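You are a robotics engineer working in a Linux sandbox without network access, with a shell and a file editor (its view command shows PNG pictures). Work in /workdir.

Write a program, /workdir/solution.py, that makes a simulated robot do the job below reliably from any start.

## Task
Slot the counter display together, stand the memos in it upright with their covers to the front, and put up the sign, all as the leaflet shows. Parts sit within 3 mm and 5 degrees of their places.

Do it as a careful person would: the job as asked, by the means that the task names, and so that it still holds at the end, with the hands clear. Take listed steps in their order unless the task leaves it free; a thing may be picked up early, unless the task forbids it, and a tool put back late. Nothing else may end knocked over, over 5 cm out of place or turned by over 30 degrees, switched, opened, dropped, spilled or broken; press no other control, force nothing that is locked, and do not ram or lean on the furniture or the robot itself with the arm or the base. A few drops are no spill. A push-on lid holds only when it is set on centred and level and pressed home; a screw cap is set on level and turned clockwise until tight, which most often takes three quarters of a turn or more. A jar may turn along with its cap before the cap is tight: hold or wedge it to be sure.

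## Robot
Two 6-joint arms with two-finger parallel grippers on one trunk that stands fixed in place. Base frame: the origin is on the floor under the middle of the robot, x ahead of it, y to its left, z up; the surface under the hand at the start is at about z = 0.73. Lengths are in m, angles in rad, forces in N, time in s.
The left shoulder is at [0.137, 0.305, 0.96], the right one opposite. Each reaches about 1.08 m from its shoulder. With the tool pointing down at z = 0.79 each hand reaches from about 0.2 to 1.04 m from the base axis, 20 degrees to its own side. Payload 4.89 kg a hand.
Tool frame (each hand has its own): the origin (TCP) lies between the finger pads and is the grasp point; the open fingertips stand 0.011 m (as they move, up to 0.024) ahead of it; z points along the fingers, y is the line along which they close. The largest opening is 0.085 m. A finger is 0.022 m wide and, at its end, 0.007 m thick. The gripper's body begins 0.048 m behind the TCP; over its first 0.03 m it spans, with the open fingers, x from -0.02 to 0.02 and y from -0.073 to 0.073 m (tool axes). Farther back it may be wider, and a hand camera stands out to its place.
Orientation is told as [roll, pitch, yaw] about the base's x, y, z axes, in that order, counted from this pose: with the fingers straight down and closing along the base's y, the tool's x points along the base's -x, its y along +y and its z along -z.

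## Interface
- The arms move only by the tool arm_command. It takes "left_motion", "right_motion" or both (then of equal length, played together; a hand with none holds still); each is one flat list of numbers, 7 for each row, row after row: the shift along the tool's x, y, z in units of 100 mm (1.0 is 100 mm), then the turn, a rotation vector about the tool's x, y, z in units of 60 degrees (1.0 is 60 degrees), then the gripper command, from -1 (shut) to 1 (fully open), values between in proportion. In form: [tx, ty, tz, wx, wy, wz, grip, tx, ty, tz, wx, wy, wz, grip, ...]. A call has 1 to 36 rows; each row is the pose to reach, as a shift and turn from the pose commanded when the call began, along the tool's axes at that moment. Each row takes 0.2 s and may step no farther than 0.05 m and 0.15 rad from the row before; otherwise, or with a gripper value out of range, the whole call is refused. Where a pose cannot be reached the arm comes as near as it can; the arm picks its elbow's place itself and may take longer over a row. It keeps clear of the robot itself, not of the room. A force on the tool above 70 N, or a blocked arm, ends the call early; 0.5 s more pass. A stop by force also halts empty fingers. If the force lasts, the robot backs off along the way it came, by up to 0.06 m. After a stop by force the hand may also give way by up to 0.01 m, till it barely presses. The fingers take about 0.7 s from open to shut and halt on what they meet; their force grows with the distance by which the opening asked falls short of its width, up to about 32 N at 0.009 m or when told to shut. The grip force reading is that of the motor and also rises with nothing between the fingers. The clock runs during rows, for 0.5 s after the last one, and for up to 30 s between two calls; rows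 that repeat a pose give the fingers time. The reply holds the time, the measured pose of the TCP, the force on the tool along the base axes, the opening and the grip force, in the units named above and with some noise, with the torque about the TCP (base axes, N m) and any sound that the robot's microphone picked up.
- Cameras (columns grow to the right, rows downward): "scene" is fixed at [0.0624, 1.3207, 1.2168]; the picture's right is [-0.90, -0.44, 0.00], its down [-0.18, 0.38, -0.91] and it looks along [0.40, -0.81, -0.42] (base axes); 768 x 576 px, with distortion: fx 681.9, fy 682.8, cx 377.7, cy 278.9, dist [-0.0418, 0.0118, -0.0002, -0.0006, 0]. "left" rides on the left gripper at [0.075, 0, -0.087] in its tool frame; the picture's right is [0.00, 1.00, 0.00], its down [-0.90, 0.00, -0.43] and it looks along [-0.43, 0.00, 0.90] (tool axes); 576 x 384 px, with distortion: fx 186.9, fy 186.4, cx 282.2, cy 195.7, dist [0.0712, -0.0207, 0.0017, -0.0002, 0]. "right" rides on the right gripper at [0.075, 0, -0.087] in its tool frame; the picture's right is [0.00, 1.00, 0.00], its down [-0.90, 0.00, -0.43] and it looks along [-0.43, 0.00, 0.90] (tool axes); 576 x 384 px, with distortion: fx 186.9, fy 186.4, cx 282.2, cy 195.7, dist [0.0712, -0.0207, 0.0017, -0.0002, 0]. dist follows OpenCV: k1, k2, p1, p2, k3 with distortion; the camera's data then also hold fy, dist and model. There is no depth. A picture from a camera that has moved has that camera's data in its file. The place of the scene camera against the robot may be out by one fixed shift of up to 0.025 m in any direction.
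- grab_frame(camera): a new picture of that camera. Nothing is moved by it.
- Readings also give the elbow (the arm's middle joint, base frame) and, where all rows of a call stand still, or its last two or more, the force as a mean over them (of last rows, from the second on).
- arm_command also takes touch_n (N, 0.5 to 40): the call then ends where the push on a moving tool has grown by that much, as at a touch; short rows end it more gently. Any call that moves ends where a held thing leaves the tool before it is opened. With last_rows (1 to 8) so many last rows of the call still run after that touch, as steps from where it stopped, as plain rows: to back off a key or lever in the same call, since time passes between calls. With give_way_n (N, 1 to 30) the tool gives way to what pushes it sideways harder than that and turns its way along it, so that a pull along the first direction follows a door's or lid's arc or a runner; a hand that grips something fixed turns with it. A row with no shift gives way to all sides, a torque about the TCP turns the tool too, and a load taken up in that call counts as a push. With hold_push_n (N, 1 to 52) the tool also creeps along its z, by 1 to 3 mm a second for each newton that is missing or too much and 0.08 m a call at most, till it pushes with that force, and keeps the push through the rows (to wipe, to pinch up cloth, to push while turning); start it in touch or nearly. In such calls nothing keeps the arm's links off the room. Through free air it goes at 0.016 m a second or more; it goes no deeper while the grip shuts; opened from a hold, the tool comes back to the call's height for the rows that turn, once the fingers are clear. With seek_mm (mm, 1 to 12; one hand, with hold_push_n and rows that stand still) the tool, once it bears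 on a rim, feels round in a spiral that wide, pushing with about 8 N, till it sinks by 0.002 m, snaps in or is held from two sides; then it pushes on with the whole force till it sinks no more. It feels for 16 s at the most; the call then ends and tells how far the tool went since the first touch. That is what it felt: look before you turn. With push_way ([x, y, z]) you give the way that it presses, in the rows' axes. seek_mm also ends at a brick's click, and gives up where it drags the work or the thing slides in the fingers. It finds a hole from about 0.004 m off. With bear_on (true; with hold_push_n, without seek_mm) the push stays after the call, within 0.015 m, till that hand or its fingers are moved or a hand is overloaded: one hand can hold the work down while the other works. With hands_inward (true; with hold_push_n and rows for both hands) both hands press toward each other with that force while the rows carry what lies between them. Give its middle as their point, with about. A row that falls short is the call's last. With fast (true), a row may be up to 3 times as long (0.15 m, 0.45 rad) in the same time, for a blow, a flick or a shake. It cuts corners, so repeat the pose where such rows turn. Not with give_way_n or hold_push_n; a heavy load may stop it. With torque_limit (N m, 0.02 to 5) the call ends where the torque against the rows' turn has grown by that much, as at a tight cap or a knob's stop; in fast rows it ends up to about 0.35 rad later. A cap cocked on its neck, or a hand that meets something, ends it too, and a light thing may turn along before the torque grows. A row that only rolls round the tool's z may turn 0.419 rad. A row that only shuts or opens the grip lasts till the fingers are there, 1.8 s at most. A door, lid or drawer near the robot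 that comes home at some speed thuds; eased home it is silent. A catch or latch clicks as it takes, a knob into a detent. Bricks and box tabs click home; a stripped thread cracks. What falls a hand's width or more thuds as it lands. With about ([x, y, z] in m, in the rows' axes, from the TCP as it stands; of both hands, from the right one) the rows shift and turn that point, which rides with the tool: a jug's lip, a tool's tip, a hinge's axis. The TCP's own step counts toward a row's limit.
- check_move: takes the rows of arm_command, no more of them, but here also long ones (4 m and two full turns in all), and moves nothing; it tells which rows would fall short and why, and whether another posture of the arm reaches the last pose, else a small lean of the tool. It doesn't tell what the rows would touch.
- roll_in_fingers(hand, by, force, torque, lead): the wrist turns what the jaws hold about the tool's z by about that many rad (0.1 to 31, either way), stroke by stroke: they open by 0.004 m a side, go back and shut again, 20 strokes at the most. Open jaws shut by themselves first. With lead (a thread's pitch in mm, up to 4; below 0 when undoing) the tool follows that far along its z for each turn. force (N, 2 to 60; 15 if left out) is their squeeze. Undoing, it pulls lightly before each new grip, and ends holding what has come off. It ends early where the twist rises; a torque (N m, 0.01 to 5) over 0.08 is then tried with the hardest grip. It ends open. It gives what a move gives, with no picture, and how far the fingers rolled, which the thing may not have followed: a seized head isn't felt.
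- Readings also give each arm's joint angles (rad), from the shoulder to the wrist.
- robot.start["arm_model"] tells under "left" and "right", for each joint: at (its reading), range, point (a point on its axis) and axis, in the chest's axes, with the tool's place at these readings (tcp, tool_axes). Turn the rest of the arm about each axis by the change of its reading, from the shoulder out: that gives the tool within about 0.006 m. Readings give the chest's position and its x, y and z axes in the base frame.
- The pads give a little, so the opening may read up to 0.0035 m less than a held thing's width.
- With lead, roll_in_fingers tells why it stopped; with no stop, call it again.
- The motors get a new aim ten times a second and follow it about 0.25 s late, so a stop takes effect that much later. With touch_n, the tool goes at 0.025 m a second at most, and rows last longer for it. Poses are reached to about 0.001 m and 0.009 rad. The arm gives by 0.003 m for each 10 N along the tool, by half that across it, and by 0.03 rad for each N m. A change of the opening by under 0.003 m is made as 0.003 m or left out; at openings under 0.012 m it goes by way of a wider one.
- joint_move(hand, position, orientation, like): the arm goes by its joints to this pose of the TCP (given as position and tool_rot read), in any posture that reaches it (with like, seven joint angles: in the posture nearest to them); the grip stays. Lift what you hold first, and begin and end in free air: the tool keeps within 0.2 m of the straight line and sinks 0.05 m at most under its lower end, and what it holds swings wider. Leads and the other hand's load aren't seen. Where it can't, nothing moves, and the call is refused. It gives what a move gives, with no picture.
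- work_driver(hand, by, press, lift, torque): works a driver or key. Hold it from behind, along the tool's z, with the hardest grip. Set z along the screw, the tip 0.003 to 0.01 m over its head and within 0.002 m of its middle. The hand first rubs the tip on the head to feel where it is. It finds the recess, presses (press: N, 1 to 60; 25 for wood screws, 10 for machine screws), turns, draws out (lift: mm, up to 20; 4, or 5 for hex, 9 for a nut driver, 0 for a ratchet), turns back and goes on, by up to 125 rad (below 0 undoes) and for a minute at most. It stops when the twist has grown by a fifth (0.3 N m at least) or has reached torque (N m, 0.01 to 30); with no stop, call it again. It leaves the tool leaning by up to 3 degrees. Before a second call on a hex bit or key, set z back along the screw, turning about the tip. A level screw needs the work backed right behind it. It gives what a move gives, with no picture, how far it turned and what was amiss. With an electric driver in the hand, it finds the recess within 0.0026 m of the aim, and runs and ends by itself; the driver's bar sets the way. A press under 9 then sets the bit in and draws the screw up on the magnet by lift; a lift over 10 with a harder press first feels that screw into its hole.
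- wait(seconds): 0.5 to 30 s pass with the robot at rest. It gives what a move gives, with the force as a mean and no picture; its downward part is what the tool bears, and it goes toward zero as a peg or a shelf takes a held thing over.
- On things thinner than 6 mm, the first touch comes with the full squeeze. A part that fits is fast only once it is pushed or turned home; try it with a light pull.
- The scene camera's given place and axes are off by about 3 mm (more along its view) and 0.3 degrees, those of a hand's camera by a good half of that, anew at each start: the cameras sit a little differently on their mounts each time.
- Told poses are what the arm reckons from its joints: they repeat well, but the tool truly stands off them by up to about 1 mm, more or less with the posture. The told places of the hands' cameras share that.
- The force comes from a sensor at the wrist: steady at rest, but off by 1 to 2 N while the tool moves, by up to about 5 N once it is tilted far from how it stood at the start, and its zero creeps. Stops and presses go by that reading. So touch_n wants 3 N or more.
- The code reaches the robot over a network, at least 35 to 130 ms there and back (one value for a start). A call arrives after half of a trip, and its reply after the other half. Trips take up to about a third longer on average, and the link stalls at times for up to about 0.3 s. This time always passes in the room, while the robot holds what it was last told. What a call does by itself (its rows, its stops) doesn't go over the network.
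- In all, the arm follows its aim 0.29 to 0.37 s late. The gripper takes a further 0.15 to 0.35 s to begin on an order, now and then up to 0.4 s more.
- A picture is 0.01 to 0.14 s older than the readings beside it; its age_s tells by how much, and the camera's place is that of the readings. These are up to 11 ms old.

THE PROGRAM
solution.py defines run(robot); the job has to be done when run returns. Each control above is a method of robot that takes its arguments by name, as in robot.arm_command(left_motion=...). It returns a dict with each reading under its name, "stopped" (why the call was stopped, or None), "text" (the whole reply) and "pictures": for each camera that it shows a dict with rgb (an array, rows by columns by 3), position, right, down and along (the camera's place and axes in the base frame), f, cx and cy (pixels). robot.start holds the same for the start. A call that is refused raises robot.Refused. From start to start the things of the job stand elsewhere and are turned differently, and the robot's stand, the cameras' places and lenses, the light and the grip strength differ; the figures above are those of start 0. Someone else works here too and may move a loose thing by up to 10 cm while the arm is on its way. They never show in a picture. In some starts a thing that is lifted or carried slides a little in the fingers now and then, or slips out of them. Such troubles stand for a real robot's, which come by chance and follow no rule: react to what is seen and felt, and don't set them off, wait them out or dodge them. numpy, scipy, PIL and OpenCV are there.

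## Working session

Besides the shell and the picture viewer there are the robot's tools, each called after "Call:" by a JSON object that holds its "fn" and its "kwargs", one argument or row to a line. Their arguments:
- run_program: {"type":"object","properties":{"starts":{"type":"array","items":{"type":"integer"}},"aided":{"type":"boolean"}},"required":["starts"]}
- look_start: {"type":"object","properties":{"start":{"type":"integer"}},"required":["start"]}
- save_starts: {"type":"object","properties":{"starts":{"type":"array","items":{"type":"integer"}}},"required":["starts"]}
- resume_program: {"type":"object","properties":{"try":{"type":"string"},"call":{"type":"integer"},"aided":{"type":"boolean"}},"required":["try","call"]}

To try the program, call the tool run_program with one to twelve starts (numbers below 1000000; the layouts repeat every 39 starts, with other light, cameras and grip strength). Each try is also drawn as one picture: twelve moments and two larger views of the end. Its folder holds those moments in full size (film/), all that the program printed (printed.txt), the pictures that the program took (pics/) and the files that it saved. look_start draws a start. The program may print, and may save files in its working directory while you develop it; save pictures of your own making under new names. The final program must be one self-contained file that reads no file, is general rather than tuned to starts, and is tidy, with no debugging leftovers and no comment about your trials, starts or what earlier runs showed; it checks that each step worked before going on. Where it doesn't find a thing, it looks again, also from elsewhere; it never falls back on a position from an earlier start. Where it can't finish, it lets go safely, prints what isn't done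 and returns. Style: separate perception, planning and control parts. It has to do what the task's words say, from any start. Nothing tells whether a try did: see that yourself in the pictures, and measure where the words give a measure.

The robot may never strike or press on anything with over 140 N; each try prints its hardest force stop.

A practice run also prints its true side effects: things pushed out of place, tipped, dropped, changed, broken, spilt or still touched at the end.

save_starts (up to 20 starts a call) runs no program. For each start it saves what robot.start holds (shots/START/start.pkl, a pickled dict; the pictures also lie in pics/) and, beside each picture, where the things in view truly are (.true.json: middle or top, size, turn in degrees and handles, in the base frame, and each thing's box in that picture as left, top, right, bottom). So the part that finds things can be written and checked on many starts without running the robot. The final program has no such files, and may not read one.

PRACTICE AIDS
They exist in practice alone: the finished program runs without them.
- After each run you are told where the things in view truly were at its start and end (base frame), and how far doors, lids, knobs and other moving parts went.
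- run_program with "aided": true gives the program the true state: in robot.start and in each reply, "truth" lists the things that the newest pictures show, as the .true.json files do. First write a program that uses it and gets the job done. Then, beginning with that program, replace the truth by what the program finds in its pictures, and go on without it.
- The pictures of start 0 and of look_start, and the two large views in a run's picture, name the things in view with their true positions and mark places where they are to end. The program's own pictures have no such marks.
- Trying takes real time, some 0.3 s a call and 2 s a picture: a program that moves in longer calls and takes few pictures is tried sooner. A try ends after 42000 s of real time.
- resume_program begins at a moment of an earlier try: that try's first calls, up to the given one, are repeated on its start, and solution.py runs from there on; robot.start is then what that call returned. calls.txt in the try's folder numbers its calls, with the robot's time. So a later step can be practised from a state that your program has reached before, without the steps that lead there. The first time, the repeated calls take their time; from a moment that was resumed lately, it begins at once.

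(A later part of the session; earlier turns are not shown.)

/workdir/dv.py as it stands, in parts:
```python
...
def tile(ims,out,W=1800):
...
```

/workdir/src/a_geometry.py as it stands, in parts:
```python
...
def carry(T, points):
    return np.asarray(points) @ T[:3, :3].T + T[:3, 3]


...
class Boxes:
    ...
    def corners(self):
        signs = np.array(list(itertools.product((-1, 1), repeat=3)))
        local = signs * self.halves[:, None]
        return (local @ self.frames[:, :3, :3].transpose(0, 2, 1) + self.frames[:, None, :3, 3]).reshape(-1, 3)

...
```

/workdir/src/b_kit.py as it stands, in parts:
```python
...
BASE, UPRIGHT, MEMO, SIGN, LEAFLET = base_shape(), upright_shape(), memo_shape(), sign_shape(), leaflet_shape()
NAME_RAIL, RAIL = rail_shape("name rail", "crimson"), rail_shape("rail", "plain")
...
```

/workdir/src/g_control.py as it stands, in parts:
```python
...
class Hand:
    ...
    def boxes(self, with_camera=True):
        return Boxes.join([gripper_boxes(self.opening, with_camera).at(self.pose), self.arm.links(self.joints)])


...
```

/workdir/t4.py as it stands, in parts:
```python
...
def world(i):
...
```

```bash
cd /workdir && cat src/e_scene.py src/f_planning.py
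```

```text
class Scene:
    """What is known of the things on the table, and the ways to bring that up to date from pictures."""

    ON_TABLE = spread(3, 3, 0, 0, 0, 1)
    MOUNT_DRIFT = np.diag(spread(0.3, 0.3, 0.3, 0.04, 0.04, 0.04) ** 2)
    BORNE_OUT = 0.45
    AREA = (0.05, -0.7), (1.35, 1.2)
    STANDS = (RAIL_RACK, LONG_RACK, SHORT_RACK, UPRIGHT_RACK, BASE, LEAFLET)

    def __init__(self):
        self.bodies = []
        self.stands = {}
        self.fitter = Fitter(self.bodies)

    def group(self, root):
        return [b for b in self.bodies if root in b.lineage()]

    def obstacles(self, without=()):
        return Boxes.join(b.boxes for b in self.bodies if b not in without)

    def discover(self, views):
        """Look for the stands that are still missing: the racks, the base and the leaflet."""
        survey = Survey(views, *self.AREA)
        for shape in self.STANDS:
            if shape not in self.stands:
                root = Body(shape, np.eye(4))
                members = [root] + [Body(part, seat, root, RACK_PLAY[part]) for part, seat in RACK_SEATS.get(shape, [])]
                if self.place(members, survey):
                    self.stands[shape] = root
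                    self.bodies += members
        return len(self.stands) == len(self.STANDS)

    def place(self, members, survey):
        """Put a stand, with what it carries, where the survey's pictures show it best."""
        root, others = members[0], self.obstacles(members)
        layout = [(b.shape, inv(root.pose) @ b.pose) for b in members]
        scored = []
        before = root.local
        for colours, root.local in survey.places(layout, 14):
            if len(scored) < 6 and root.boxes.gap(others) > -0.012:
                views = nearest_views(survey.views, root, 4)
                self.fitter.search(views, members, root, spread(12, 12, 0, 0, 0, 4), tries=1500)
                self.fitter.refine(views, members, {root: self.ON_TABLE}, widths=(1.5, 1.0))
                scored.append((self.fitter.match(views, members).share + 0.5 * colours, colours, root.local))
        note('place', root.shape.name, *['%.2f/%.2f(%d,%d,%d)' % (s - c / 2, c, *(twist(T)[[0, 1, 5]] / [MM, MM, DEG])) for s, c, T in scored])
        score, _, best = max(scored, key=lambda entry: entry[0], default=(0, 0, before))
        root.local = best if score > 0.6 else before
        return score > 0.6

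    def fit(self, views, bodies, widths=(1.5, 1.0, 0.7, 0.7)):
        """Refine the bodies within their play, and the cameras' mounts with them."""
        mounts = list(dict.fromkeys(view.mount for view in views))
        movers = {b: self.ON_TABLE if b.play is None else b.play for b in bodies}
        movers.update({mount: mount.doubt + self.MOUNT_DRIFT for mount in mounts})
        homes = {b: b.seat for b in bodies if b.play is not None}
        doubts = self.fitter.refine(views, bodies, movers, homes, widths)
        for mount in mounts:
            mount.doubt = doubts[mount]
        return doubts

    def track(self, views, root, span=spread(4, 4, 0, 0, 0, 1.2)):
        """Bring a stand and what it carries up to date. False if the views do not show it where it was."""
        group, before = self.group(root), root.local
        self.fitter.search(views, group, root, span, tries=2500)
        self.fitter.refine(views, group, {root: self.ON_TABLE}, widths=(1.5, 1.0))
        match = self.fitter.match(views, group)
        if match.share < self.BORNE_OUT:
            note('lost', root.shape.name, match.share, match.count)
            root.local = before
            return False
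        self.fit(views, group)
        note('track', root.shape.name, match.share, self.fitter.match(views, group).share, match.count, mm(inv(before) @ root.local)[[0, 1, 5]], 'mount', mm(views[0].mount.local))
        return True

    def align_camera(self, view):
        """Find how the scene camera truly stands, from the things whose places are known."""
        self.fitter.search([view], self.bodies, view.mount, spread(30, 30, 30))
        view.mount.doubt = self.fitter.refine([view], self.bodies, {view.mount: view.mount.doubt},
                                              widths=(2, 1.5, 1, 0.7, 0.7))[view.mount]
        note('scene camera', mm(view.mount.local), *self.fitter.match([view], self.bodies))

    def face_hues(self, views, body, xs, side, zs):
        """For each view that faces it, a patch of one face of a part (x by z), not a number where hidden."""
        depth = side * (body.shape.boxes.halves[0, 1] / MM + 0.2)
        points = carry(body.pose, np.array(list(itertools.product(xs, [depth], zs))) * MM)
        for view in views:
            if side * body.pose[:3, 1] @ unit(view.pose[:3, 3] - points.mean(0)) > 0.15:
                hues = view.sample(view.hues, view.project(points))
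                hues[~view.sees(points, self.obstacles([body]).grown(0.002))] = np.nan
                yield hues.reshape(len(xs), len(zs), 3)

    def read_memos(self, views):
        """Give each memo its colour, and turn it so that its spiral is where the pictures show one."""
        memos = [b for b in self.bodies if b.shape is MEMO]
        angles = []
        for memo in memos:
            patches = [p.reshape(-1, 3) for side in (-1, 1)
                       for p in self.face_hues(views, memo, range(-24, 25, 6), side, range(84, 123, 4))]
            _, red, yellow = np.nanmedian(np.concatenate(patches + [np.full((1, 3), 0.0)]), 0)
            angles.append(wrap(np.arctan2(yellow, red) - 70 * DEG))
            ripples = [[], []]
            for end, side in itertools.product((0, 1), (-1, 1)):
                xs = np.arange(33, 41.) * (2 * end - 1)
                for patch in self.face_hues(views, memo, xs, side, np.arange(60, 121.)):
                    ripples[end] += [abs(patch[:, 3:, 0] - patch[:, :-3, 0]).ravel()]
            left, right = (np.nanmean(np.concatenate(r + [np.zeros(1)])) for r in ripples)
            note('memo', angles[-1] / DEG + 70, np.hypot(red, yellow), left, right)
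            memo.seat = memo.local = memo.seat @ standing(0, 0, 0, np.pi * (right > left))
        for shape in (LONG_RACK, SHORT_RACK):
            self.track(nearest_views(views, self.stands[shape], 4), self.stands[shape], spread(7, 2, 0, 0, 0, 1))
        for rank, k in enumerate(np.argsort(angles)):
            memos[k].colour = ("purple", "orange", "teal")[rank * 3 // len(memos)]

    def read_name_rail(self, views):
        """Turn the name rail so that its front is the face with the lettering."""
        rail = next(b for b in self.bodies if b.shape is NAME_RAIL)
        lettering = []
        for side in (-1, 1):
            patches = list(self.face_hues(views, rail, range(-38, 39, 2), side, range(16, 34, 2)))
            lettering.append(max([np.nanstd(p[..., 0]) for p in patches if np.isfinite(p).mean() > 0.5], default=np.nan))
        note('lettering', *lettering)


def nearest_views(views, body, count):
    """The views that show a body largest."""
    points = body.boxes.corners()

    def size(view):
        return view.sees(points, Boxes()).mean() * view.focal[0] / norm(view.pose[:3, 3] - points.mean(0))

    return sorted(views, key=size, reverse=True)[:count]


# ======================================================================================
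# Planning
# ======================================================================================

Step = namedtuple("Step", "name shape colour seat entry")
Handling = namedtuple("Handling", "spots overlaps thickness approach release turns")
Plan = namedtuple("Plan", "hand part grasp seat early")

RAIL_SPOTS = [(x, 40, 4) for x in (0, 11, -11, 22, -22, 66, -66, 77, -77, 88, -88, 99, -99, 110, -110)]
HANDLING = {
    UPRIGHT: Handling([(19, 106, 4), (10, 106, 4), (27, 106, 4), (-4, 84, 4), (-14, 72, 4)], (28, 20), 4, 20, 16, (0,)),
    NAME_RAIL: Handling(RAIL_SPOTS, (16, 12), 4, 20, 14, (0,)),
    RAIL: Handling(RAIL_SPOTS, (16, 12), 4, 20, 14, (0, np.pi)),
    MEMO: Handling([(x, 127, 8) for x in (0, 14, -12, 28, -22)], (22,), 8, 24, 20, (0,)),
    SIGN: Handling([(0, 122, 8), (25, 120, 2), (42, 120, 2)], (20,), 8, 24, 20, (0,)),
}


def leaflet_steps():
    """The leaflet's steps in order. Entry is the height over its seat at which a part first meets others."""
    steps = [Step(f"upright {k + 1}", UPRIGHT, None, standing(x * MM, 0, 4 * MM, 90 * DEG), 68 * MM)
             for k, x in enumerate(SLOTS_X)]
    for k, (y, z) in enumerate(RAILS_YZ):
        steps.append(Step(f"rail {k}" if k else "name rail", RAIL if k else NAME_RAIL, None,
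                          standing(0, y * MM, z * MM), 38 * MM))
    for row, (y, z) in enumerate(POCKETS_YZ):
        steps += [Step(f"{colour} memo of row {row + 1}", MEMO, colour, standing(x * MM, y * MM, z * MM),
                       (min(z + 70, 112) - z) * MM) for x, colour in zip(POCKETS_X, COLUMNS)]
    return steps + [Step("sign", SIGN, None, pose(np.array(SIGN_XYZ) * MM), 30 * MM)]


def pointing(place, yaw=0.0, tilt=0.0):
    """A tool pose with the fingers down, then tilted forward, then turned about the vertical."""
    return standing(*place, yaw) @ pose(turn=(0, -tilt, 0)) @ pose(turn=FINGERS_DOWN)


def raised(T, *heights):
    """A pose, or each of several, at these heights over where it is."""
    return np.array([shifted(T, height * UP) for height in heights])


@lru_cache(maxsize=None)
def grasps(shape):
    """Ways to hold a part by its faces from above: their costs, and the tool's poses in the part's frame."""
    how, costs, poses = HANDLING[shape], [], []
    for (x, z, thickness), overlap, tilt, flip in itertools.product(how.spots, how.overlaps, range(-48, 49, 4), (0, np.pi)):
        costs.append(abs(tilt) / 10 + abs(x - how.spots[0][0]) / 30 + (how.overlaps[0] - overlap) / 4)
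        top = pointing((x * MM, 0, z * MM), flip, tilt * DEG)
        poses.append(top @ pose((0, 0, (overlap - finger_tip(thickness * MM)) * MM)))
    return np.array(costs), np.array(poses)


class Planner:
    """Chooses hands, grasps, viewpoints and ways that are in reach and clear of everything known."""

    RESTS = {"left": (0.34, 0.58, 1.16), "right": (0.36, -0.56, 1.16)}
    ROOM = Boxes.drawn((0, 1600, -1200, 1400, 600, 1000 * TABLE_Z), (-300, 170, -500, 500, 0, 900))
    STRAIGHTEST_ELBOW = 0.22

    def __init__(self, scene, hands):
        self.scene, self.hands = scene, hands

    def rest(self, hand):
        return pointing(self.RESTS[hand.side])

    def obstacles(self, hand, without=()):
        """Everything that a hand must avoid while the other one is at rest."""
        idle = self.hands[hand is self.hands[0]]
        resting = self.rest(idle)
        return Boxes.join([self.ROOM, self.scene.obstacles(without), gripper_boxes(WIDEST).at(resting).grown(0.01),
                           idle.arm.links(idle.arm.joints(resting)).grown(0.01)])

    def strain(self, hand, poses):
        """How awkward a way through poses (the first axis) is for an arm; infinite if it is out of reach."""
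        q, limits = hand.arm.joints(poses), hand.arm.limits
        spare, elbow = np.minimum(q - limits[:, 0], limits[:, 1] - q).min((0, -1)), q[..., 2].min(0)
        possible = (spare > 0.08) & (elbow > self.STRAIGHTEST_ELBOW) & (np.ptp(q[..., 5], axis=0) < 1)
        return np.where(possible, 6 * np.maximum(0, 0.7 - elbow) + 4 * np.maximum(0, 0.3 - spare), np.inf)

    def is_clear(self, hand, poses, tool, obstacles, margin):
        return (tool.at(poses).gap(obstacles, 2 * margin) > margin
                and hand.arm.links(hand.arm.joints(poses)).gap(self.above_room(obstacles), 0.02) > 0.008)

    def above_room(self, obstacles):
        count = len(self.ROOM.frames)
        return Boxes(obstacles.frames[count:], obstacles.halves[count:])

    def fetch(self, step, parts, busy=None):
        """The best way to bring one of these parts to the step's seat, or None."""
        how, base = HANDLING[step.shape], self.scene.stands[BASE]
        costs, holds = grasps(step.shape)
        options = []
        for part, hand, turn in itertools.product(parts, self.hands, how.turns):
            seat = step.seat @ standing(0, 0, 0, turn)
            taking, setting = part.pose @ holds, base.pose @ seat @ holds
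            rolls = abs(hand.arm.joints(taking) - hand.arm.joints(setting))[:, 5]
            total = (costs + self.strain(hand, raised(taking, 0, 0.04)) + 0.2 * rolls + 1.5 * (hand is not busy)
                     + self.strain(hand, raised(setting, 0, step.entry + 0.012)))
            options += [(total[k], Plan(hand, part, holds[k], seat, 0)) for k in np.nonzero(total < np.inf)[0]]
        for cost, plan in sorted(options, key=lambda o: o[0]):
            obstacles = self.obstacles(plan.hand, [plan.part])
            way_in = raised(plan.part.pose @ plan.grasp, 0, 0.02, 0.04)
            if self.is_clear(plan.hand, way_in, gripper_boxes(how.approach * MM), obstacles, 0.002):
                early = self.release_height(plan, step, obstacles)
                if early is not None:
                    return plan._replace(early=early)
        return None

    def release_height(self, plan, step, obstacles):
        """How far over its seat a part has to be let go so that the fingers have room to open, or None."""
        home = self.scene.stands[BASE].pose @ plan.seat @ plan.grasp
        fingers = gripper_boxes(HANDLING[step.shape].release * MM)
        for height in np.arange(0, 13 if step.shape in (RAIL, NAME_RAIL) else 1) * MM:
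            if self.is_clear(plan.hand, raised(home, *height + np.linspace(0, step.entry + 0.012 - height, 5)),
                             fingers, obstacles, 0.0012):
                return height
        return None

    def highest(self, hand, T, height):
        """The pose raised by as much of the height as the arm can reach."""
        while height > 0 and self.strain(hand, raised(T, height)) == np.inf:
            height -= 0.005
        return shifted(T, max(height, 0) * UP)

    def ladder(self, hand, T, tool, obstacles):
        """Poses that rise from this one through free room, drawing in where the arm is too short."""
        rungs = [T]
        while rungs[-1][2, 3] < 1.25:
            inward = unit((hand.arm.foot - rungs[-1][:3, 3]) * (1, 1, 0))
            steps = (shifted(rungs[-1], 0.015 * UP + pull * inward) for pull in np.arange(0, 0.04, 0.004))
            rung = next((T for T in steps if self.strain(hand, T[None]) < np.inf), None)
            if rung is None or not self.is_clear(hand, rung, tool, obstacles, 0.0005):
                break
            rungs.append(rung)
        return list(hand.arm.joints(np.array(rungs)))

    def route(self, hand, goal):
        """Joint postures that lead a hand, with its load, to a pose through free room; or None."""
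        tool = gripper_boxes(hand.asked if hand.load is None else hand.opening)
        if hand.load:
            tool = Boxes.join([tool, hand.load.shape.boxes.at(hand.load.local)])
        obstacles = self.obstacles(hand, [hand.load])
        up, down = self.ladder(hand, hand.aim, tool, obstacles), self.ladder(hand, goal, tool, obstacles)

        def is_free(postures, margin):
            for a, b in zip(postures, postures[1:]):
                count = int(abs(b - a) @ (1.0, 0.9, 0.5, 0.3, 0.3, 0.15) / 0.015) + 2
                if not self.is_clear(hand, hand.arm.tool(np.linspace(a, b, count)), tool, obstacles, margin):
                    return False
            return True

        def free_rungs(rungs, margin):
            free = [k for k, q in enumerate(rungs) if self.is_clear(hand, hand.arm.tool(q), tool, obstacles, margin)]
            return sorted(set(free[::3] + free[-1:]))

        near = hand.arm.tool((up[0] + down[0]) / 2)[:3, 3] - hand.arm.foot
        inside = hand.arm.foot + 0.5 * unit(near * (1, 1, 0)) + (1.2 - hand.arm.foot[2]) * UP
        detour = hand.arm.joints(pointing(inside))
        for margin in (0.03, 0.012):
            pairs = sorted(itertools.product(free_rungs(up, margin), free_rungs(down, margin)), key=sum)
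            for by_detour, (i, j) in itertools.product((False, True), pairs):
                between = [np.r_[detour[:5], q[5]] for q in (up[i], down[j])] if by_detour else []
                if is_free([up[i], *between, down[j]], margin):
                    return up[1:i + 1] + between + down[j::-1]
        return None

    def viewpoint(self, target, toward, distance, busy=None):
        """A hand and a tool pose whose camera sees a point from about the given direction; or None."""
        options = []
        for hand, blend, roll in itertools.product(self.hands, np.arange(0, 1.01, 0.125), np.arange(0, 360, 30) * DEG):
            easy = unit(UP + unit((hand.arm.foot - target) * (1, 1, 0)))
            back = unit((1 - blend) * unit(toward) + blend * easy)
            turn = Rotation.align_vectors([back], [UP])[0].as_matrix()
            T = pose(target + distance * back, turn) @ pointing((0, 0, 0), roll) @ pose(-CAMERA_PLACE)
            cost = 4 * blend + self.strain(hand, T[None]) + 1.5 * (hand is not busy)
            if cost < np.inf:
                options.append((cost + 0.3 * abs(hand.arm.joints(T) - hand.joints)[5], hand, T))
        for _, hand, T in sorted(options, key=lambda o: o[0]):
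            if self.is_clear(hand, T, gripper_boxes(WIDEST), self.obstacles(hand), 0.035):
                return hand, T
        return None
```

```bash
cd /workdir && cat src/g_control.py src/h_job.py dv.py t4.py
```

```text
# ======================================================================================
# Control
# ======================================================================================

ROW_SHIFT, ROW_TURN, MOST_ROWS = 0.04, 0.13, 36


class Hand:
    """One arm: where it is told to be, where it reads itself to be, and what it holds."""

    def __init__(self, side, start):
        self.side = side
        self.arm = Arm(start["arm_model"][side], np.array(start["chest position"]))
        self.mount = Mount(spread(2, 2, 2, 0.2, 0.2, 0.2))
        self.frame = Body(None, np.eye(4))
        self.load = None
        self.read(start)
        self.aim, self.asked = self.pose, self.opening

    @property
    def pose(self):
        return self.frame.local

    @property
    def joints(self):
        return self.arm.joints(self.pose)

    def read(self, reply):
        turn = Rotation.from_euler("xyz", reply[self.side + "_tool_rot"]).as_matrix() @ FINGERS_DOWN
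        self.frame.local = pose(reply[self.side + "_position"], turn)
        self.opening = float(np.clip(reply[self.side + "_grip_width"], 0, WIDEST))
        self.force = np.array(reply[self.side + "_force"])

    def boxes(self, with_camera=True):
        return Boxes.join([gripper_boxes(self.opening, with_camera).at(self.pose), self.arm.links(self.joints)])


class Rig:
    """The robot's controls: rows of poses, the grip and the cameras."""

    def __init__(self, robot):
        self.robot = robot
        self.hands = [Hand(side, robot.start) for side in ("left", "right")]
        self.scene_mount = Mount(spread(15, 15, 15, 0.4, 0.4, 0.4))
        self.dither = np.random.default_rng(0)

    def other(self, hand):
        return self.hands[hand is self.hands[0]]

    def view(self, hand, picture):
        """A picture from a hand's camera, or with no hand from the scene camera."""
        if hand is None:
            return View(picture, self.scene_mount, Boxes.join(h.boxes().grown(0.004) for h in self.hands))
        own = gripper_boxes(hand.opening, with_camera=False).at(hand.pose).grown(0.0007)
        return View(picture, hand.mount, Boxes.join([own, self.other(hand).boxes().grown(0.004)]))

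    def look(self, hand=None):
        camera = hand.side if hand else "scene"
        return self.view(hand, self.robot.grab_frame(camera=camera)["pictures"][camera])

    def follow(self, hand, poses, opening=None, **options):
        """Lead the tool through the poses, one row each. Returns why it was stopped, if it was."""
        hand.asked = hand.asked if opening is None else opening
        grip = float(np.clip(2 * hand.asked / WIDEST - 1, -1, 1))
        for first in range(0, len(poses), MOST_ROWS):
            batch = poses[first:first + MOST_ROWS]
            steps = [twist(inv(hand.aim) @ T) for T in batch]
            rows = [float(v) for s in steps for v in (*s[:3] / 0.1, *s[3:] / (60 * DEG), grip)]
            reply = self.robot.arm_command(**{hand.side + "_motion": rows}, **options)
            for each in self.hands:
                each.read(reply)
            miss = twist(inv(hand.pose) @ batch[-1])
            astray = reply["stopped"] or norm(miss[:3]) > 0.004 or norm(miss[3:]) > 0.03
            hand.aim = hand.pose if astray else batch[-1]
            if reply["stopped"]:
                return reply["stopped"]
        return None

    def go(self, hand, goal, step=ROW_SHIFT, **options):
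        """Move the tool straight to a pose."""
        return self.follow(hand, line(hand.aim, goal, step, ROW_TURN), **options)

    def swing(self, hand, postures, **options):
        """Move the arm through joint postures."""
        poses = []
        for a, b in zip([hand.arm.joints(hand.aim)] + postures, postures):
            fine = hand.arm.tool(np.linspace(a, b, 41))
            steps = np.array([twist(D) for D in inv(fine[:-1]) @ fine[1:]])
            rows = 40 * max(norm(steps[:, :3], axis=1).max() / ROW_SHIFT, norm(steps[:, 3:], axis=1).max() / ROW_TURN)
            poses += list(hand.arm.tool(np.linspace(a, b, int(rows) + 2)[1:]))
        return self.follow(hand, poses, **options)

    def grip(self, hand, opening):
        """Open or shut the fingers where the hand is."""
        self.follow(hand, [hand.aim] * 4, opening)

    def settle(self, hand, goal, misfit, tries=8):
        """Bring the tool so near a pose that the misfit of its reading is under 1.

        The arm comes to rest on a coarse grid of poses, so the aim is varied a little from try to try.
        """
        self.go(hand, goal, 0.02)
        bias = np.zeros(6)
        for k in range(tries):
            if misfit(hand.pose) < 1 + 0.15 * k:
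                break
            bias += 0.5 * twist(inv(hand.pose) @ goal)
            self.go(hand, goal @ untwist(bias + self.dither.uniform(-1, 1, 6) * spread(0.7, 0.3, 0, 0.15, 0.1, 0.1)))
        note('settle', k, misfit(hand.pose))

    def lower(self, hand, depth, touch):
        """Let the tool straight down until it meets something. Returns whether it did."""
        return bool(self.go(hand, shifted(hand.aim, -depth * UP), 0.01, touch_n=touch))


class Trouble(Exception):
    """A move or a check did not go as planned."""


class Job:
    """Works through the leaflet's steps: look, plan, move, check."""

    SCAN = (("right", 0.42, -0.28, 5), ("right", 0.62, -0.14, 15), ("right", 0.42, 0.06, 5),
            ("left", 0.36, 0.58, 5), ("left", 0.54, 0.60, 0), ("left", 0.64, 0.20, 20), ("left", 0.45, 0.28, 0))
    HIGH = 1.16
    HELD_PLAY = spread(1.5, 0.15, 1.5, 0.2, 1.5, 0.2)
    SEAT_PLAY = {UPRIGHT: spread(0.4, 0.3, 0.5, 0.5, 0.2, 0.3), SIGN: spread(0.4, 0.4, 1, 1, 1, 3),
                 NAME_RAIL: spread(0.4, 0.4, 0.5, 1, 0.1, 0.1), RAIL: spread(0.4, 0.4, 0.5, 1, 0.1, 0.1),
                 MEMO: spread(1, 2, 0.3, 3, 0.2, 1)}
    SLACK = {UPRIGHT: (0.7, 0.4), SIGN: (0.5, 0.5), NAME_RAIL: (0.7, 0.8), RAIL: (0.7, 0.8), MEMO: (0.7, 1.0)}

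    def __init__(self, robot):
        self.rig, self.scene = Rig(robot), Scene()
        self.planner = Planner(self.scene, self.rig.hands)
        self.busy = None
        self.placed = {}

    def travel(self, hand, goal):
        if self.busy not in (None, hand):
            self.travel(self.busy, self.planner.rest(self.busy))
        self.busy = hand
        route = self.planner.route(hand, goal)
        if route is None:
            raise Trouble("there is no free way for the arm")
        if self.rig.swing(hand, route):
            raise Trouble("the arm was stopped on its way")

    def look_from(self, target, toward, distance=0.3):
        found = self.planner.viewpoint(target, toward, distance, self.busy)
        if found is None:
            return []
        self.travel(*found)
        return [self.rig.look(found[0])]

    def survey(self):
        rig, scene = self.rig, self.scene
        hands = {hand.side: hand for hand in rig.hands}
        views = [rig.view(hand, rig.robot.start["pictures"][hand.side]) for hand in rig.hands]
        for hand in rig.hands:
            rig.go(hand, shifted(hand.aim, (self.HIGH - hand.aim[2, 3]) * UP))
        for hand in rig.hands[::-1]:
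            rig.swing(hand, [hand.arm.joints(self.planner.rest(hand))])
        for side, x, y, tilt in self.SCAN:
            self.travel(hands[side], pointing((x, y, self.HIGH), tilt=tilt * DEG))
            views.append(rig.look(hands[side]))
        if not scene.discover(views):
            raise Trouble("not all things were found")
        scene.fit(views, scene.bodies)
        close = []
        for shape in (SHORT_RACK, LONG_RACK, UPRIGHT_RACK, BASE, RAIL_RACK):
            root, near = scene.stands[shape], []
            for toward in ((0.15, -0.6, 1), (-0.15, 0.6, 1)):
                near += self.look_from(carry(root.pose, (0, 0, 0.06)), root.pose[:3, :3] @ toward)
            scene.track(near, root, spread(15, 5, 0, 0, 0, 2))
            close += near
        scene.read_memos(close)
        scene.read_name_rail(close)
        scene.fit(close, scene.bodies)
        for b in scene.bodies:
            note(b.shape.name, b.colour, mm(inv(b.seat) @ b.local) if b.parent else mm(b.local), *scene.fitter.match(close, [b]))
        scene.align_camera(rig.look())

    def take(self, plan):
        rig, scene, hand, part = self.rig, self.scene, plan.hand, plan.part
        how = HANDLING[part.shape]
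        hand.asked = how.approach * MM
        top = part.boxes.corners()[:, 2].max()
        self.travel(hand, self.planner.highest(hand, part.pose @ plan.grasp, 0.925 - top))
        scene.track([rig.look(hand)], part.parent)
        if hand.pose[2, 3] - (part.pose @ plan.grasp)[2, 3] > 0.075:
            rig.go(hand, shifted(part.pose @ plan.grasp, 0.04 * UP), touch_n=6)
            scene.track([rig.look(hand)], part.parent)
        upright = part.parent.pose @ part.seat
        lean = twist(inv(upright) @ part.pose)
        note('lean', lean / ([MM] * 3 + [DEG] * 3))
        crest = (0, 0, part.shape.boxes.corners()[:, 2].max())
        upright = shifted(upright, carry(part.pose, crest) - carry(upright, crest))
        goal = upright @ plan.grasp
        rig.go(hand, shifted(goal, 0.035 * UP))
        if rig.go(hand, goal, 0.01, touch_n=5):
            raise Trouble("the fingers met something")
        rig.grip(hand, 0)
        note('gripped', hand.opening * 1000, hand.force)
        held = twist(plan.grasp @ inv(hand.pose) @ part.pose) * (1, 0, 1, 0, 1, 0)
        part.parent, part.play = hand.frame, self.HELD_PLAY
        part.local = part.seat = inv(plan.grasp) @ untwist(held)
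        hand.load = part
        stop = rig.go(hand, shifted(hand.aim, 0.034 * UP), 0.012)
        note('lifted', stop, hand.opening * 1000, hand.force)

    def aim_at_seat(self, plan, with_scene):
        rig, scene, hand, part = self.rig, self.scene, plan.hand, plan.part
        base = scene.stands[BASE]
        views = [rig.look(hand)]
        scene.track(views, base)
        if with_scene:
            views.append(rig.look())
        before = scene.fitter.match(views[:1], [part])
        doubts = scene.fit(views, scene.group(base) + [part])
        note('held', before.share, *scene.fitter.match(views[:1], [part]), *scene.fitter.match(views[1:], [part]), mm(plan.grasp @ part.local), np.sqrt(np.diag(doubts[part])) / ([MM] * 3 + [DEG] * 3), hand.opening * 1000)
        return base.pose @ plan.seat

    def set_in(self, plan, step):
        rig, scene, hand, part = self.rig, self.scene, plan.hand, plan.part
        base = scene.stands[BASE]
        seat = base.pose @ plan.seat
        over = max(step.entry + 0.03, scene.obstacles([b for b in scene.bodies if base not in b.lineage()]).corners()[:, 2].max() + 0.02 - seat[2, 3])
        self.travel(hand, self.planner.highest(hand, seat @ inv(part.local), over))
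        seat = self.aim_at_seat(plan, True)
        rig.go(hand, shifted(seat @ inv(part.local), (step.entry + 0.004) * UP), 0.01, touch_n=5)
        seat = self.aim_at_seat(plan, False)
        width = part.shape.boxes.halves[0, 0] if part.shape is not UPRIGHT else 0.036
        foot = np.array([[-width, 0, 0], [width, 0, 0]])
        slack = np.array(self.SLACK[part.shape]) * MM
        for dx, dy in ((0, 0), (0, 2), (0, -2), (2, 0), (-2, 0), (0, 4), (0, -4), (2, 2), (2, -2), (-2, 2), (-2, -2)):
            aimed = seat @ pose((dx * slack[0], dy * slack[1], 0))

            def misfit(tool):
                return (abs(carry(inv(aimed) @ tool @ part.local, foot) - foot)[:, :2] / slack).max()

            rig.settle(hand, shifted(aimed @ inv(part.local), (step.entry + 0.003) * UP), misfit)
            met = rig.lower(hand, 0.009, 6)
            off = mm(inv(seat) @ part.pose)
            note('entered', dx, dy, met, off, hand.force)
            if off[2] < step.entry / MM - 3:
                prof = []
                while True:
                    height = (inv(seat) @ part.pose)[2, 3] - plan.early
                    if plan.early and height < 0.001 or height < -0.006: break
                    met = rig.lower(hand, min(0.008 if height > 0.012 else 0.003, height if plan.early else 1), 20)
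                    off = mm(inv(seat) @ part.pose); prof.append('%.1f:%.0f%s' % (off[2], -hand.force[2] if 0 else hand.force[2], '!' * met))
                    if met or abs(hand.force[2]) > 18: break
                note('profile', *prof, off, hand.force)
                if off[2] < plan.early / MM + 3:
                    break
            rig.go(hand, shifted(hand.aim, (step.entry + 0.003 - off[2] * MM) * UP), 0.01)
        else:
            raise Trouble("the part does not go in")
        part.hand_to(base, self.SEAT_PLAY[part.shape], plan.seat)
        part.local, hand.load = plan.seat, None
        rig.grip(hand, HANDLING[part.shape].release * MM)
        rig.go(hand, shifted(hand.aim, 0.04 * UP), 0.015)
        views = [rig.look(hand), rig.look()]
        scene.fit(views, scene.group(base))
        note('placed', mm(inv(part.seat) @ part.local), *scene.fitter.match(views[:1], [part]), *scene.fitter.match(views[1:], [part]))
        if part.shape is not MEMO:
            how = HANDLING[part.shape]
            rig.grip(hand, 0)
            met = rig.lower(hand, 0.05 + plan.early, 18)
            note('pressed', met, mm(inv(seat @ plan.grasp) @ hand.pose), hand.force)
            rig.go(hand, shifted(hand.aim, 0.025 * UP), 0.015)

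    def do(self):
        self.survey()
        base = self.scene.stands[BASE]
        for step in leaflet_steps():
            parts = [b for b in self.scene.bodies if b.shape is step.shape and b.colour == step.colour and b.parent is not base]
            plan = self.planner.fetch(step, parts, self.busy)
            note('==', step.name, plan.hand.side, mm(plan.grasp), plan.early * 1000)
            self.take(plan)
            self.set_in(plan, step)
        self.look_from(carry(base.pose, (0, 0, 0.1)), base.pose[:3, :3] @ (0, -0.8, 1))
        self.travel(self.busy, self.planner.rest(self.busy))
        self.rig.look()


def run(robot):
    Job(robot).do()
"""offline helpers"""
import glob,json,os,pickle,sys
import numpy as np,cv2
for f in sorted(glob.glob('/workdir/src/[a-z]_*.py')): exec(compile(open(f).read(),f,'exec'))
np.set_printoptions(precision=2,suppress=True,linewidth=170)
CAM_NOM=pose([0.075,0,-0.087],np.array([[0,1,0],[-0.9026,0,-0.4304],[-0.4304,0,0.9026]]).T)
def loadpic(f):
    f=f.replace('.png',''); d=json.load(open(f+'.json')); d['rgb']=cv2.imread(f+'.png')[...,::-1].copy(); return d
def mkview(f,mount,opening=0.085):
    v=View(loadpic(f),mount,Boxes())
    if 'scene' not in f: v.robot_boxes=gripper_boxes(opening,False).at(v.told@inv(CAM_NOM)).grown(0.001)
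    return v
def draw(view,fitter,bodies,scale=3,crop=True,gain=1.0,pad=15):
    im=cv2.resize(np.clip(view.rgb[...,::-1]*float(gain),0,255).astype(np.uint8),None,fx=scale,fy=scale,interpolation=cv2.INTER_CUBIC); px=[]
    for t in fitter.traces([view],bodies):
        t.look(2); o,w=t.nearest(0.8); px.append(t.pixels)
        for p,ww in zip(t.pixels,w):
            q=(p+0.5)*scale-0.5
            cv2.circle(im,(int(q[0]*16),int(q[1]*16)),14,(0,255,0) if ww>0.4 else (255,0,255),-1,cv2.LINE_AA,4)
    if crop and px:
        px=np.concatenate(px); a=np.maximum(px.min(0)-pad,0).astype(int)*scale; b=(px.max(0)+pad).astype(int)*scale
        im=im[int(a[1]):int(b[1]),int(a[0]):int(b[0])]
    return im
def tile(ims,out,W=1800):
    rows=[];cur=[];w=0
    for im in ims:
        if w+im.shape[1]>W and cur: rows.append(cur);cur=[];w=0
        cur.append(im[:,:W]);w+=im.shape[1]
    rows.append(cur); R=[]
    for r in rows:
        h=max(i.shape[0] for i in r); x=np.hstack([cv2.copyMakeBorder(i,0,h-i.shape[0],0,0,0) for i in r]); R.append(cv2.copyMakeBorder(x,0,0,0,W-x.shape[1],0))
    cv2.imwrite(out,np.vstack(R),[1,90])
def mm(T): t=twist(T); return np.r_[t[:3]*1000,t[3:]/DEG]
def filled(rack):
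    L=[]
    for sh,T in RACK_SEATS[rack.shape]:
        b=Body(sh,T,rack); b.seat=T; L.append(b)
    return L

class Replay:
    """a robot that plays back a logged try"""
    class Refused(Exception): pass
    def __init__(s,folder):
        s.folder=folder; s.log=pickle.load(open(folder+'/log.pkl','rb')); s.k=0
        s.files=[f for f in sorted(glob.glob(folder+'/pics/*.png')) if '/000_' not in f]; s.index={}
        n=0
        for k,(name,kw,r) in enumerate(s.log):
            if name=='grab_frame': s.index[k]=s.files[n] if n<len(s.files) else None; n+=1
        s.start=s.fill(0)
    def fill(s,k):
        r=dict(s.log[k][2])
        if r.get('pictures'): r['pictures']={c:{**p,'rgb':cv2.imread(s.index[k] if k else f'{s.folder}/pics/000_{c}.png')[...,::-1].copy()} for c,p in r['pictures'].items()}
        return r
    def __getattr__(s,name):
        def call(**kw):
            s.k+=1
            if s.k>=len(s.log): raise EOFError
            assert s.log[s.k][0]==name,(s.k,name,s.log[s.k][0])
            return s.fill(s.k)
        return call

def logged_views(folder,first=0,last=10**9):
    """all views of a logged try: list of (call, camera, View), and the rig"""
    rp=Replay(folder); rig=Rig(rp); out=[]; H={h.side:h for h in rig.hands}
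    for k,(name,kw,r) in enumerate(rp.log):
        if k>last: break
        if 'left_position' in r:
            for h in rig.hands: h.read(r)
        if r.get('pictures') and k>=first:
            for c,p in rp.fill(k)['pictures'].items(): out.append((k,c,rig.view(H.get(c),p)))
    return out,rig
def onplane(v,px,z):
    K=np.array([[v.focal[0],0,v.centre[0]],[0,v.focal[1],v.centre[1]],[0,0,1]])
    d=v.pose[:3,:3]@np.r_[cv2.undistortPoints(np.array([[px]],float),K,v.dist)[0,0],1]; return v.pose[:3,3]+d*(z-v.pose[2,3])/d[2]
def truth_world(i):
    """approximate poses (x,y,yaw) of base and racks from the truth of shots/i (short rack: 3 of its memos only)"""
    from tr import things
    T=things(i%39); W={}
    def of(n): return [t for t in T if t['name']==n]
    def st(c,yaw): return standing(c[0],c[1],.73,yaw*DEG)
    b=of('display base')[0]; W[BASE]=st(b['centre'],b['yaw'])
    u=of('slotted upright'); W[UPRIGHT_RACK]=st(np.mean([t['centre'] for t in u],0),u[0]['yaw']+90)
    n=of('name rail')[0]; W[RAIL_RACK]=st(np.mean([t['centre'] for t in [n]+of('slotted rail')],0),n['yaw'])
    m=of('pocket memo'); g=[[m[0]]]
    for it in range(3):
        for t in m:
            for o in g[0]:
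                d=carry(inv(st(o['centre'],o['yaw'])),t['centre'])
                if t not in g[0] and abs(d[0])<.004 and abs(o['yaw']-t['yaw'])<2: g[0].append(t)
    g.append([t for t in m if t not in g[0]]); g.sort(key=len)
    for sh,L in zip((SHORT_RACK,LONG_RACK),g):
        F=st(L[0]['centre'],L[0]['yaw']); y=carry(inv(F),[t['centre'] for t in L])[:,1]
        W[sh]=F@pose((0,(y.min()+y.max())/2 if sh is LONG_RACK else y.min()+.063,0))
    return W

def note(*a): print(*a)
"""offline planner test on all layouts"""
from dv import *
import time
LEAF={**pickle.load(open('leaf0.pkl','rb')),**pickle.load(open('leaf1.pkl','rb'))}
def world(i):
    s=pickle.load(open(f'shots/{i}/start.pkl','rb')); rig=Rig(type('R',(),{'start':s})); S=Scene()
    for sh,T in truth_world(i).items():
        r=Body(sh,T); S.stands[sh]=r; S.bodies+=[r]+[Body(p,seat,r,RACK_PLAY[p]) for p,seat in RACK_SEATS.get(sh,[])]
    for b,c in zip([b for b in S.group(S.stands[LONG_RACK])+S.group(S.stands[SHORT_RACK]) if b.shape is MEMO],'teal purple purple orange purple teal orange orange teal'.split()): b.colour=c
    L=Body(LEAFLET,LEAF[i]); B=S.stands[BASE].pose[:3,3]; d=carry(inv(L.pose),B)
    if L.boxes.gap(S.obstacles())<0 or d[1]>-.03 or abs(d[0])>.25:
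        yaw=(-90 if B[1]>.3 else -135)*DEG; L.local=standing(*B,yaw)@pose((.08,0,0))
        while L.boxes.gap(S.obstacles())<0.012: L.local=L.local@pose((0,.005,0))
    S.stands[LEAFLET]=L; S.bodies.append(L); return S,rig
if __name__=='__main__':
  for i in map(int,sys.argv[1:]):
    S,rig=world(i); P=Planner(S,rig.hands); busy=None; out=[]; t=time.time(); base=S.stands[BASE]
    def move(h,T):
        r=P.route(h,T); h.aim=h.frame.local=T
        if r is None: out.append('NOROUTE')
    for h in rig.hands: h.aim=h.frame.local=P.rest(h)
    for st in leaflet_steps():
        parts=[b for b in S.bodies if b.shape is st.shape and b.colour==st.colour and b.parent is not base]
        p=P.fetch(st,parts,busy)
        if not p: out.append('NOPLAN:'+st.name); parts[0].local=st.seat; parts[0].parent=base; continue
        h=p.hand
        if busy and busy is not h: move(busy,P.rest(busy))
        busy=h; how=HANDLING[st.shape]; h.asked=how.approach*MM
        G=p.part.pose@p.grasp; move(h,P.highest(h,G,.9-G[2,3]+.024)); h.frame.local=G; p.part.hand_to(h.frame,None); h.load=p.part; h.opening=how.thickness*MM
        h.aim=h.frame.local=shifted(G,.035*UP); H=base.pose@p.seat@p.grasp
        move(h,P.highest(h,H,max(st.entry+.03,(.15 if st.shape is MEMO else 0)))); h.frame.local=H; p.part.hand_to(base,None); h.load=None; h.aim=h.frame.local=shifted(H,.05*UP); h.asked=how.release*MM
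        x=carry(p.grasp,(0,0,.008))[0]*1000; tilt=np.arccos(-p.grasp[2,2])/DEG; out.append(h.side[0].upper()+('%.0f'%tilt if tilt>1 else '')+('@%d'%x if abs(x)>30 else '')+('+%d'%round(p.early*1000) if p.early else ''))
    print(i,'%.0fs'%(time.time()-t),*out)
```

Call:
{"fn": "run_program", "kwargs": {
  "starts": [27]
}}

```text
start 27: the program ran to its end; ended at 103 s after 49 calls; force stops 0; side effects: none; picture: runs/011_start27/film.png
truly, at the start (base frame, m): display base middle [0.548, 0.42, 0.766], turned -115.0 degrees; slotted upright middle [0.366, 0.445, 0.789], turned -88.0 degrees; slotted upright middle [0.367, 0.405, 0.789], turned -88.0 degrees; slotted upright middle [0.369, 0.366, 0.789], turned -88.0 degrees; slotted upright middle [0.37, 0.326, 0.789], turned -88.0 degrees; name rail middle [0.5, 0.67, 0.756], turned -18.0 degrees; slotted rail middle [0.511, 0.704, 0.756], turned -18.0 degrees; slotted rail middle [0.522, 0.738, 0.756], turned -18.0 degrees; slotted rail middle [0.533, 0.773, 0.756], turned -18.0 degrees; pocket memo middle [0.496, 0.165, 0.799], turned -89.0 degrees; pocket memo middle [0.482, 0.054, 0.799], turned -95.0 degrees; pocket memo middle [0.412, 0.164, 0.799], turned -89.0 degrees; pocket memo middle [0.566, 0.046, 0.799], turned -95.0 degrees; pocket memo middle [0.37, 0.163, 0.799], turned -89.0 degrees; pocket memo middle [0.538, 0.165, 0.799], turned -89.0 degrees; pocket memo middle [0.524, 0.05, 0.799], turned -95.0 degrees
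truly, at the end (base frame, m): display base middle [0.618, 0.388, 0.766], turned -83.0 degrees; slotted upright middle [0.366, 0.445, 0.789], turned -88.0 degrees; slotted upright middle [0.367, 0.405, 0.789], turned -88.0 degrees; slotted upright middle [0.369, 0.366, 0.789], turned -88.0 degrees; slotted upright middle [0.37, 0.326, 0.789], turned -88.0 degrees; name rail middle [0.5, 0.67, 0.756], turned -18.0 degrees; slotted rail middle [0.511, 0.704, 0.756], turned -18.0 degrees; slotted rail middle [0.522, 0.738, 0.756], turned -18.0 degrees; slotted rail middle [0.533, 0.773, 0.756], turned -18.0 degrees; pocket memo middle [0.496, 0.165, 0.799], turned -89.0 degrees; pocket memo middle [0.482, 0.054, 0.799], turned -95.0 degrees; pocket memo middle [0.412, 0.164, 0.799], turned -89.0 degrees; pocket memo middle [0.566, 0.046, 0.799], turned -95.0 degrees; pocket memo middle [0.37, 0.163, 0.799], turned -89.0 degrees; pocket memo middle [0.538, 0.165, 0.799], turned -89.0 degrees; pocket memo middle [0.524, 0.05, 0.799], turned -95.0 degrees
```

View /workdir/start0/pics/000_scene.png

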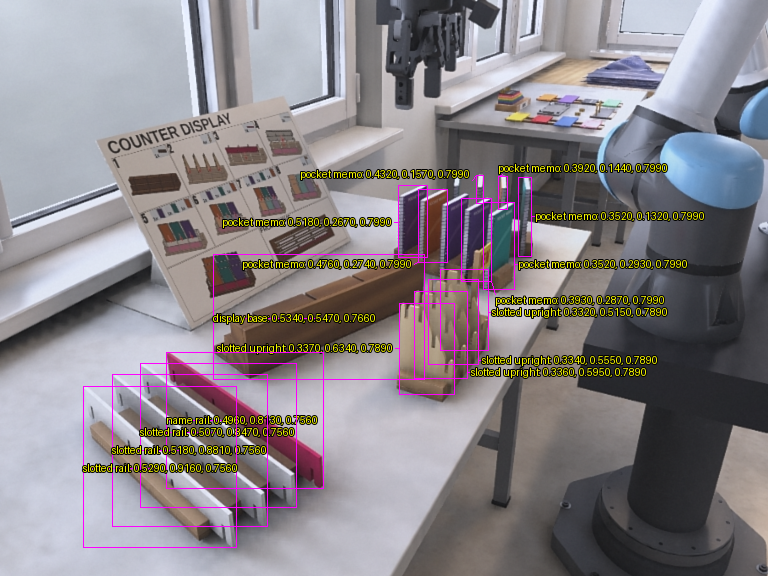

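```bash
cd /workdir && tail -n 12 runs/011_start27/notes.txt; python3 t4.py 1 3 5 6 7 9 12 13 14 15 16 17 18 19 21 24 25 29 32 33 34 35 36 37
```

```text
[39] upright None [ 1.37  1.26  0.06  0.74 -0.15 -0.25] 0.50 851
[39] sign None [-0.39  1.69  0.35 -0.62  0.65 -0.66] 0.36 818
[39] base None [ 549.95  421.01  730.     -0.     -0.   -115.33] 0.63 4994
[39] leaflet None [731.4  482.95 730.     0.     0.   -84.38] 0.48 663
[40] scene camera [  7.5    8.54 -18.26  -0.08  -0.     0.22] 0.81 1672
[43] 0.04 [-2.   1.   0.6]
[44] [ 0.  -0.3 -8.4]
[44] gap 0.04
[45] None [-0.4  0.8 -8.6]
[46] [-0.6 -0.3  0.7]
[49] track base 0.82 0.86 458 [ 3.47 -2.24 -0.19] mount [-2.74  0.2   1.38 -0.13  0.07  0.09]
[49] real 100.06 cpu 23.31
1 6s R R R8 L12 NOPLAN:name rail L12+3 L20 L28+11 R R8 R24 R R8 R24 R R4 R24 NOPLAN:sign
3 5s L8 L L L L16@-65+4 L20@-65+4 L36 L24@-78+10 L L L L4 L L L8 L L L
5 6s L L L L L4+2 L16+4 L24 L36+11 L L L L L L L L L L
6 5s L L L8 L28 L24+4 L28+4 L32 L36+11 L L L12 L L L16 L L L20 NOPLAN:sign
7 7s L28 L20 L16 R L20+4 L40+11 L48 NOPLAN:rail 3 R20 R R R20 R4 R R24 R4 R R
9 6s L36 R R R L16+4 L28+4 L36 L44+11 R4 R R R8 R R R8 R R R
12 4s L24 R R R L20+4 NOPLAN:rail 1 NOPLAN:rail 2 NOPLAN:rail 3 R8 R R R12 R R R16 R R R
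13 6s L20 L16 L12 L12 L12+3 L28+4 L40 L44+11 L12 L L L32 R24 R4 R40 R28 R8 R
14 6s L32 R R R L12+3 L28+4 L36 L40+11 R12 R R R12 R R R16 R R R
15 6s L L4 L12 L28 L16@-65+4 L32+4 L36 L28@-67+11 R R20 R32 R4 R20 R36 R4 R20 NOROUTE R28 NOPLAN:sign
16 5s L L L12 L20 L12+3 L16+4 L16 L4@-65+12 R R R20 R R4 R20 R R4 R20 NOPLAN:sign
17 4s R R8 R8 NOPLAN:upright 4 NOPLAN:name rail NOPLAN:rail 1 NOPLAN:rail 2 NOPLAN:rail 3 R R4 R24 R R4 R24 R R R20 NOPLAN:sign
18 5s L4 L4 L4 L8 L8+3 L16+4 L24 L32+11 L L L L12 L L R12 R R R
19 6s L12 L8 L L4 L20@-65+4 L20@-65+4 L32 L32+11 L L L R8 R R R8 R R R
21 7s L L L L L20+4 L28+4 L36 L36+11 L L L L L L L L L L
24 5s L44 R R R NOPLAN:name rail L20+4 L24 L28+11 R12 R R R16 R R R16 R R R
25 4s L20 L20 R L32 L28+12 L40+11 NOPLAN:rail 2 NOPLAN:rail 3 R24 R4 R R28 R12 R R32 R16 R R
29 5s L20 L16 L12 R L20@-65+4 L24@-65+4 L44 NOPLAN:rail 3 R12 R R R16 R R R16 R R R
32 5s R R R R4 R36@-76+11 NOPLAN:rail 1 NOPLAN:rail 2 L40+11 R R R8 R R R8 R R R4 NOROUTE R8
33 6s L L L L L+2 L8+3 L20 L28+11 L L L L L L L L L L
34 5s L48 R R R NOPLAN:name rail L24@-65+4 L40 L44+11 R12 R R R16 R R R16 R R R
35 5s L L L L L+2 L+2 L L4+12 L L L L L L L L L L
36 5s L36 R R R L4@-76+2 L32+4 L32 L4@-109+12 L20 L4 L R12 R R R12 R R R
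37 6s L L L L L4+2 L16+4 L28 L36+11 L L L L L L L L L L
```

```bash
cd /workdir && cat > map.py <<'E'
from t4 import *
def topmap(S,rig,title,sc=230):
    W,H=int(1.85*sc),int(1.25*sc); im=np.full((H,W,3),255,np.uint8)
    def px(p): p=np.asarray(p); return np.stack([(1.15-p[...,1])*sc,(1.25-p[...,0])*sc],-1).astype(np.int32)
    for h in rig.hands:
        for r,c in((.91,(200,200,200)),(.85,(230,230,230))): cv2.circle(im,tuple(px(h.arm.foot).tolist()),int(r*sc),c,1)
        cv2.circle(im,tuple(px(h.arm.foot).tolist()),8,(0,0,0),1)
    col={BASE:(20,60,120),LEAFLET:(160,160,160),UPRIGHT:(0,150,200),RAIL:(120,120,120),NAME_RAIL:(0,0,220),MEMO:(180,0,150),SIGN:(0,200,255)}
    for b in S.bodies:
        for c in b.boxes.corners().reshape(-1,8,3): cv2.polylines(im,[cv2.convexHull(px(c))],True,col.get(b.shape,(150,190,220)),1)
    B=S.stands[BASE].pose; cv2.circle(im,tuple(px(carry(B,(.154,0,0))).tolist()),3,(0,180,0),-1)
    cv2.putText(im,title,(4,16),0,.55,(0,0,0),1); return im
if __name__=='__main__':
    tile([topmap(*world(i),str(i)) for i in map(int,sys.argv[1:])],'v/map.jpg',W=4*425)
E
python3 map.py 1 3 6 7 9 12 13 15 16 17 24 25 29 32 34 36
```

```text
(no output)
```

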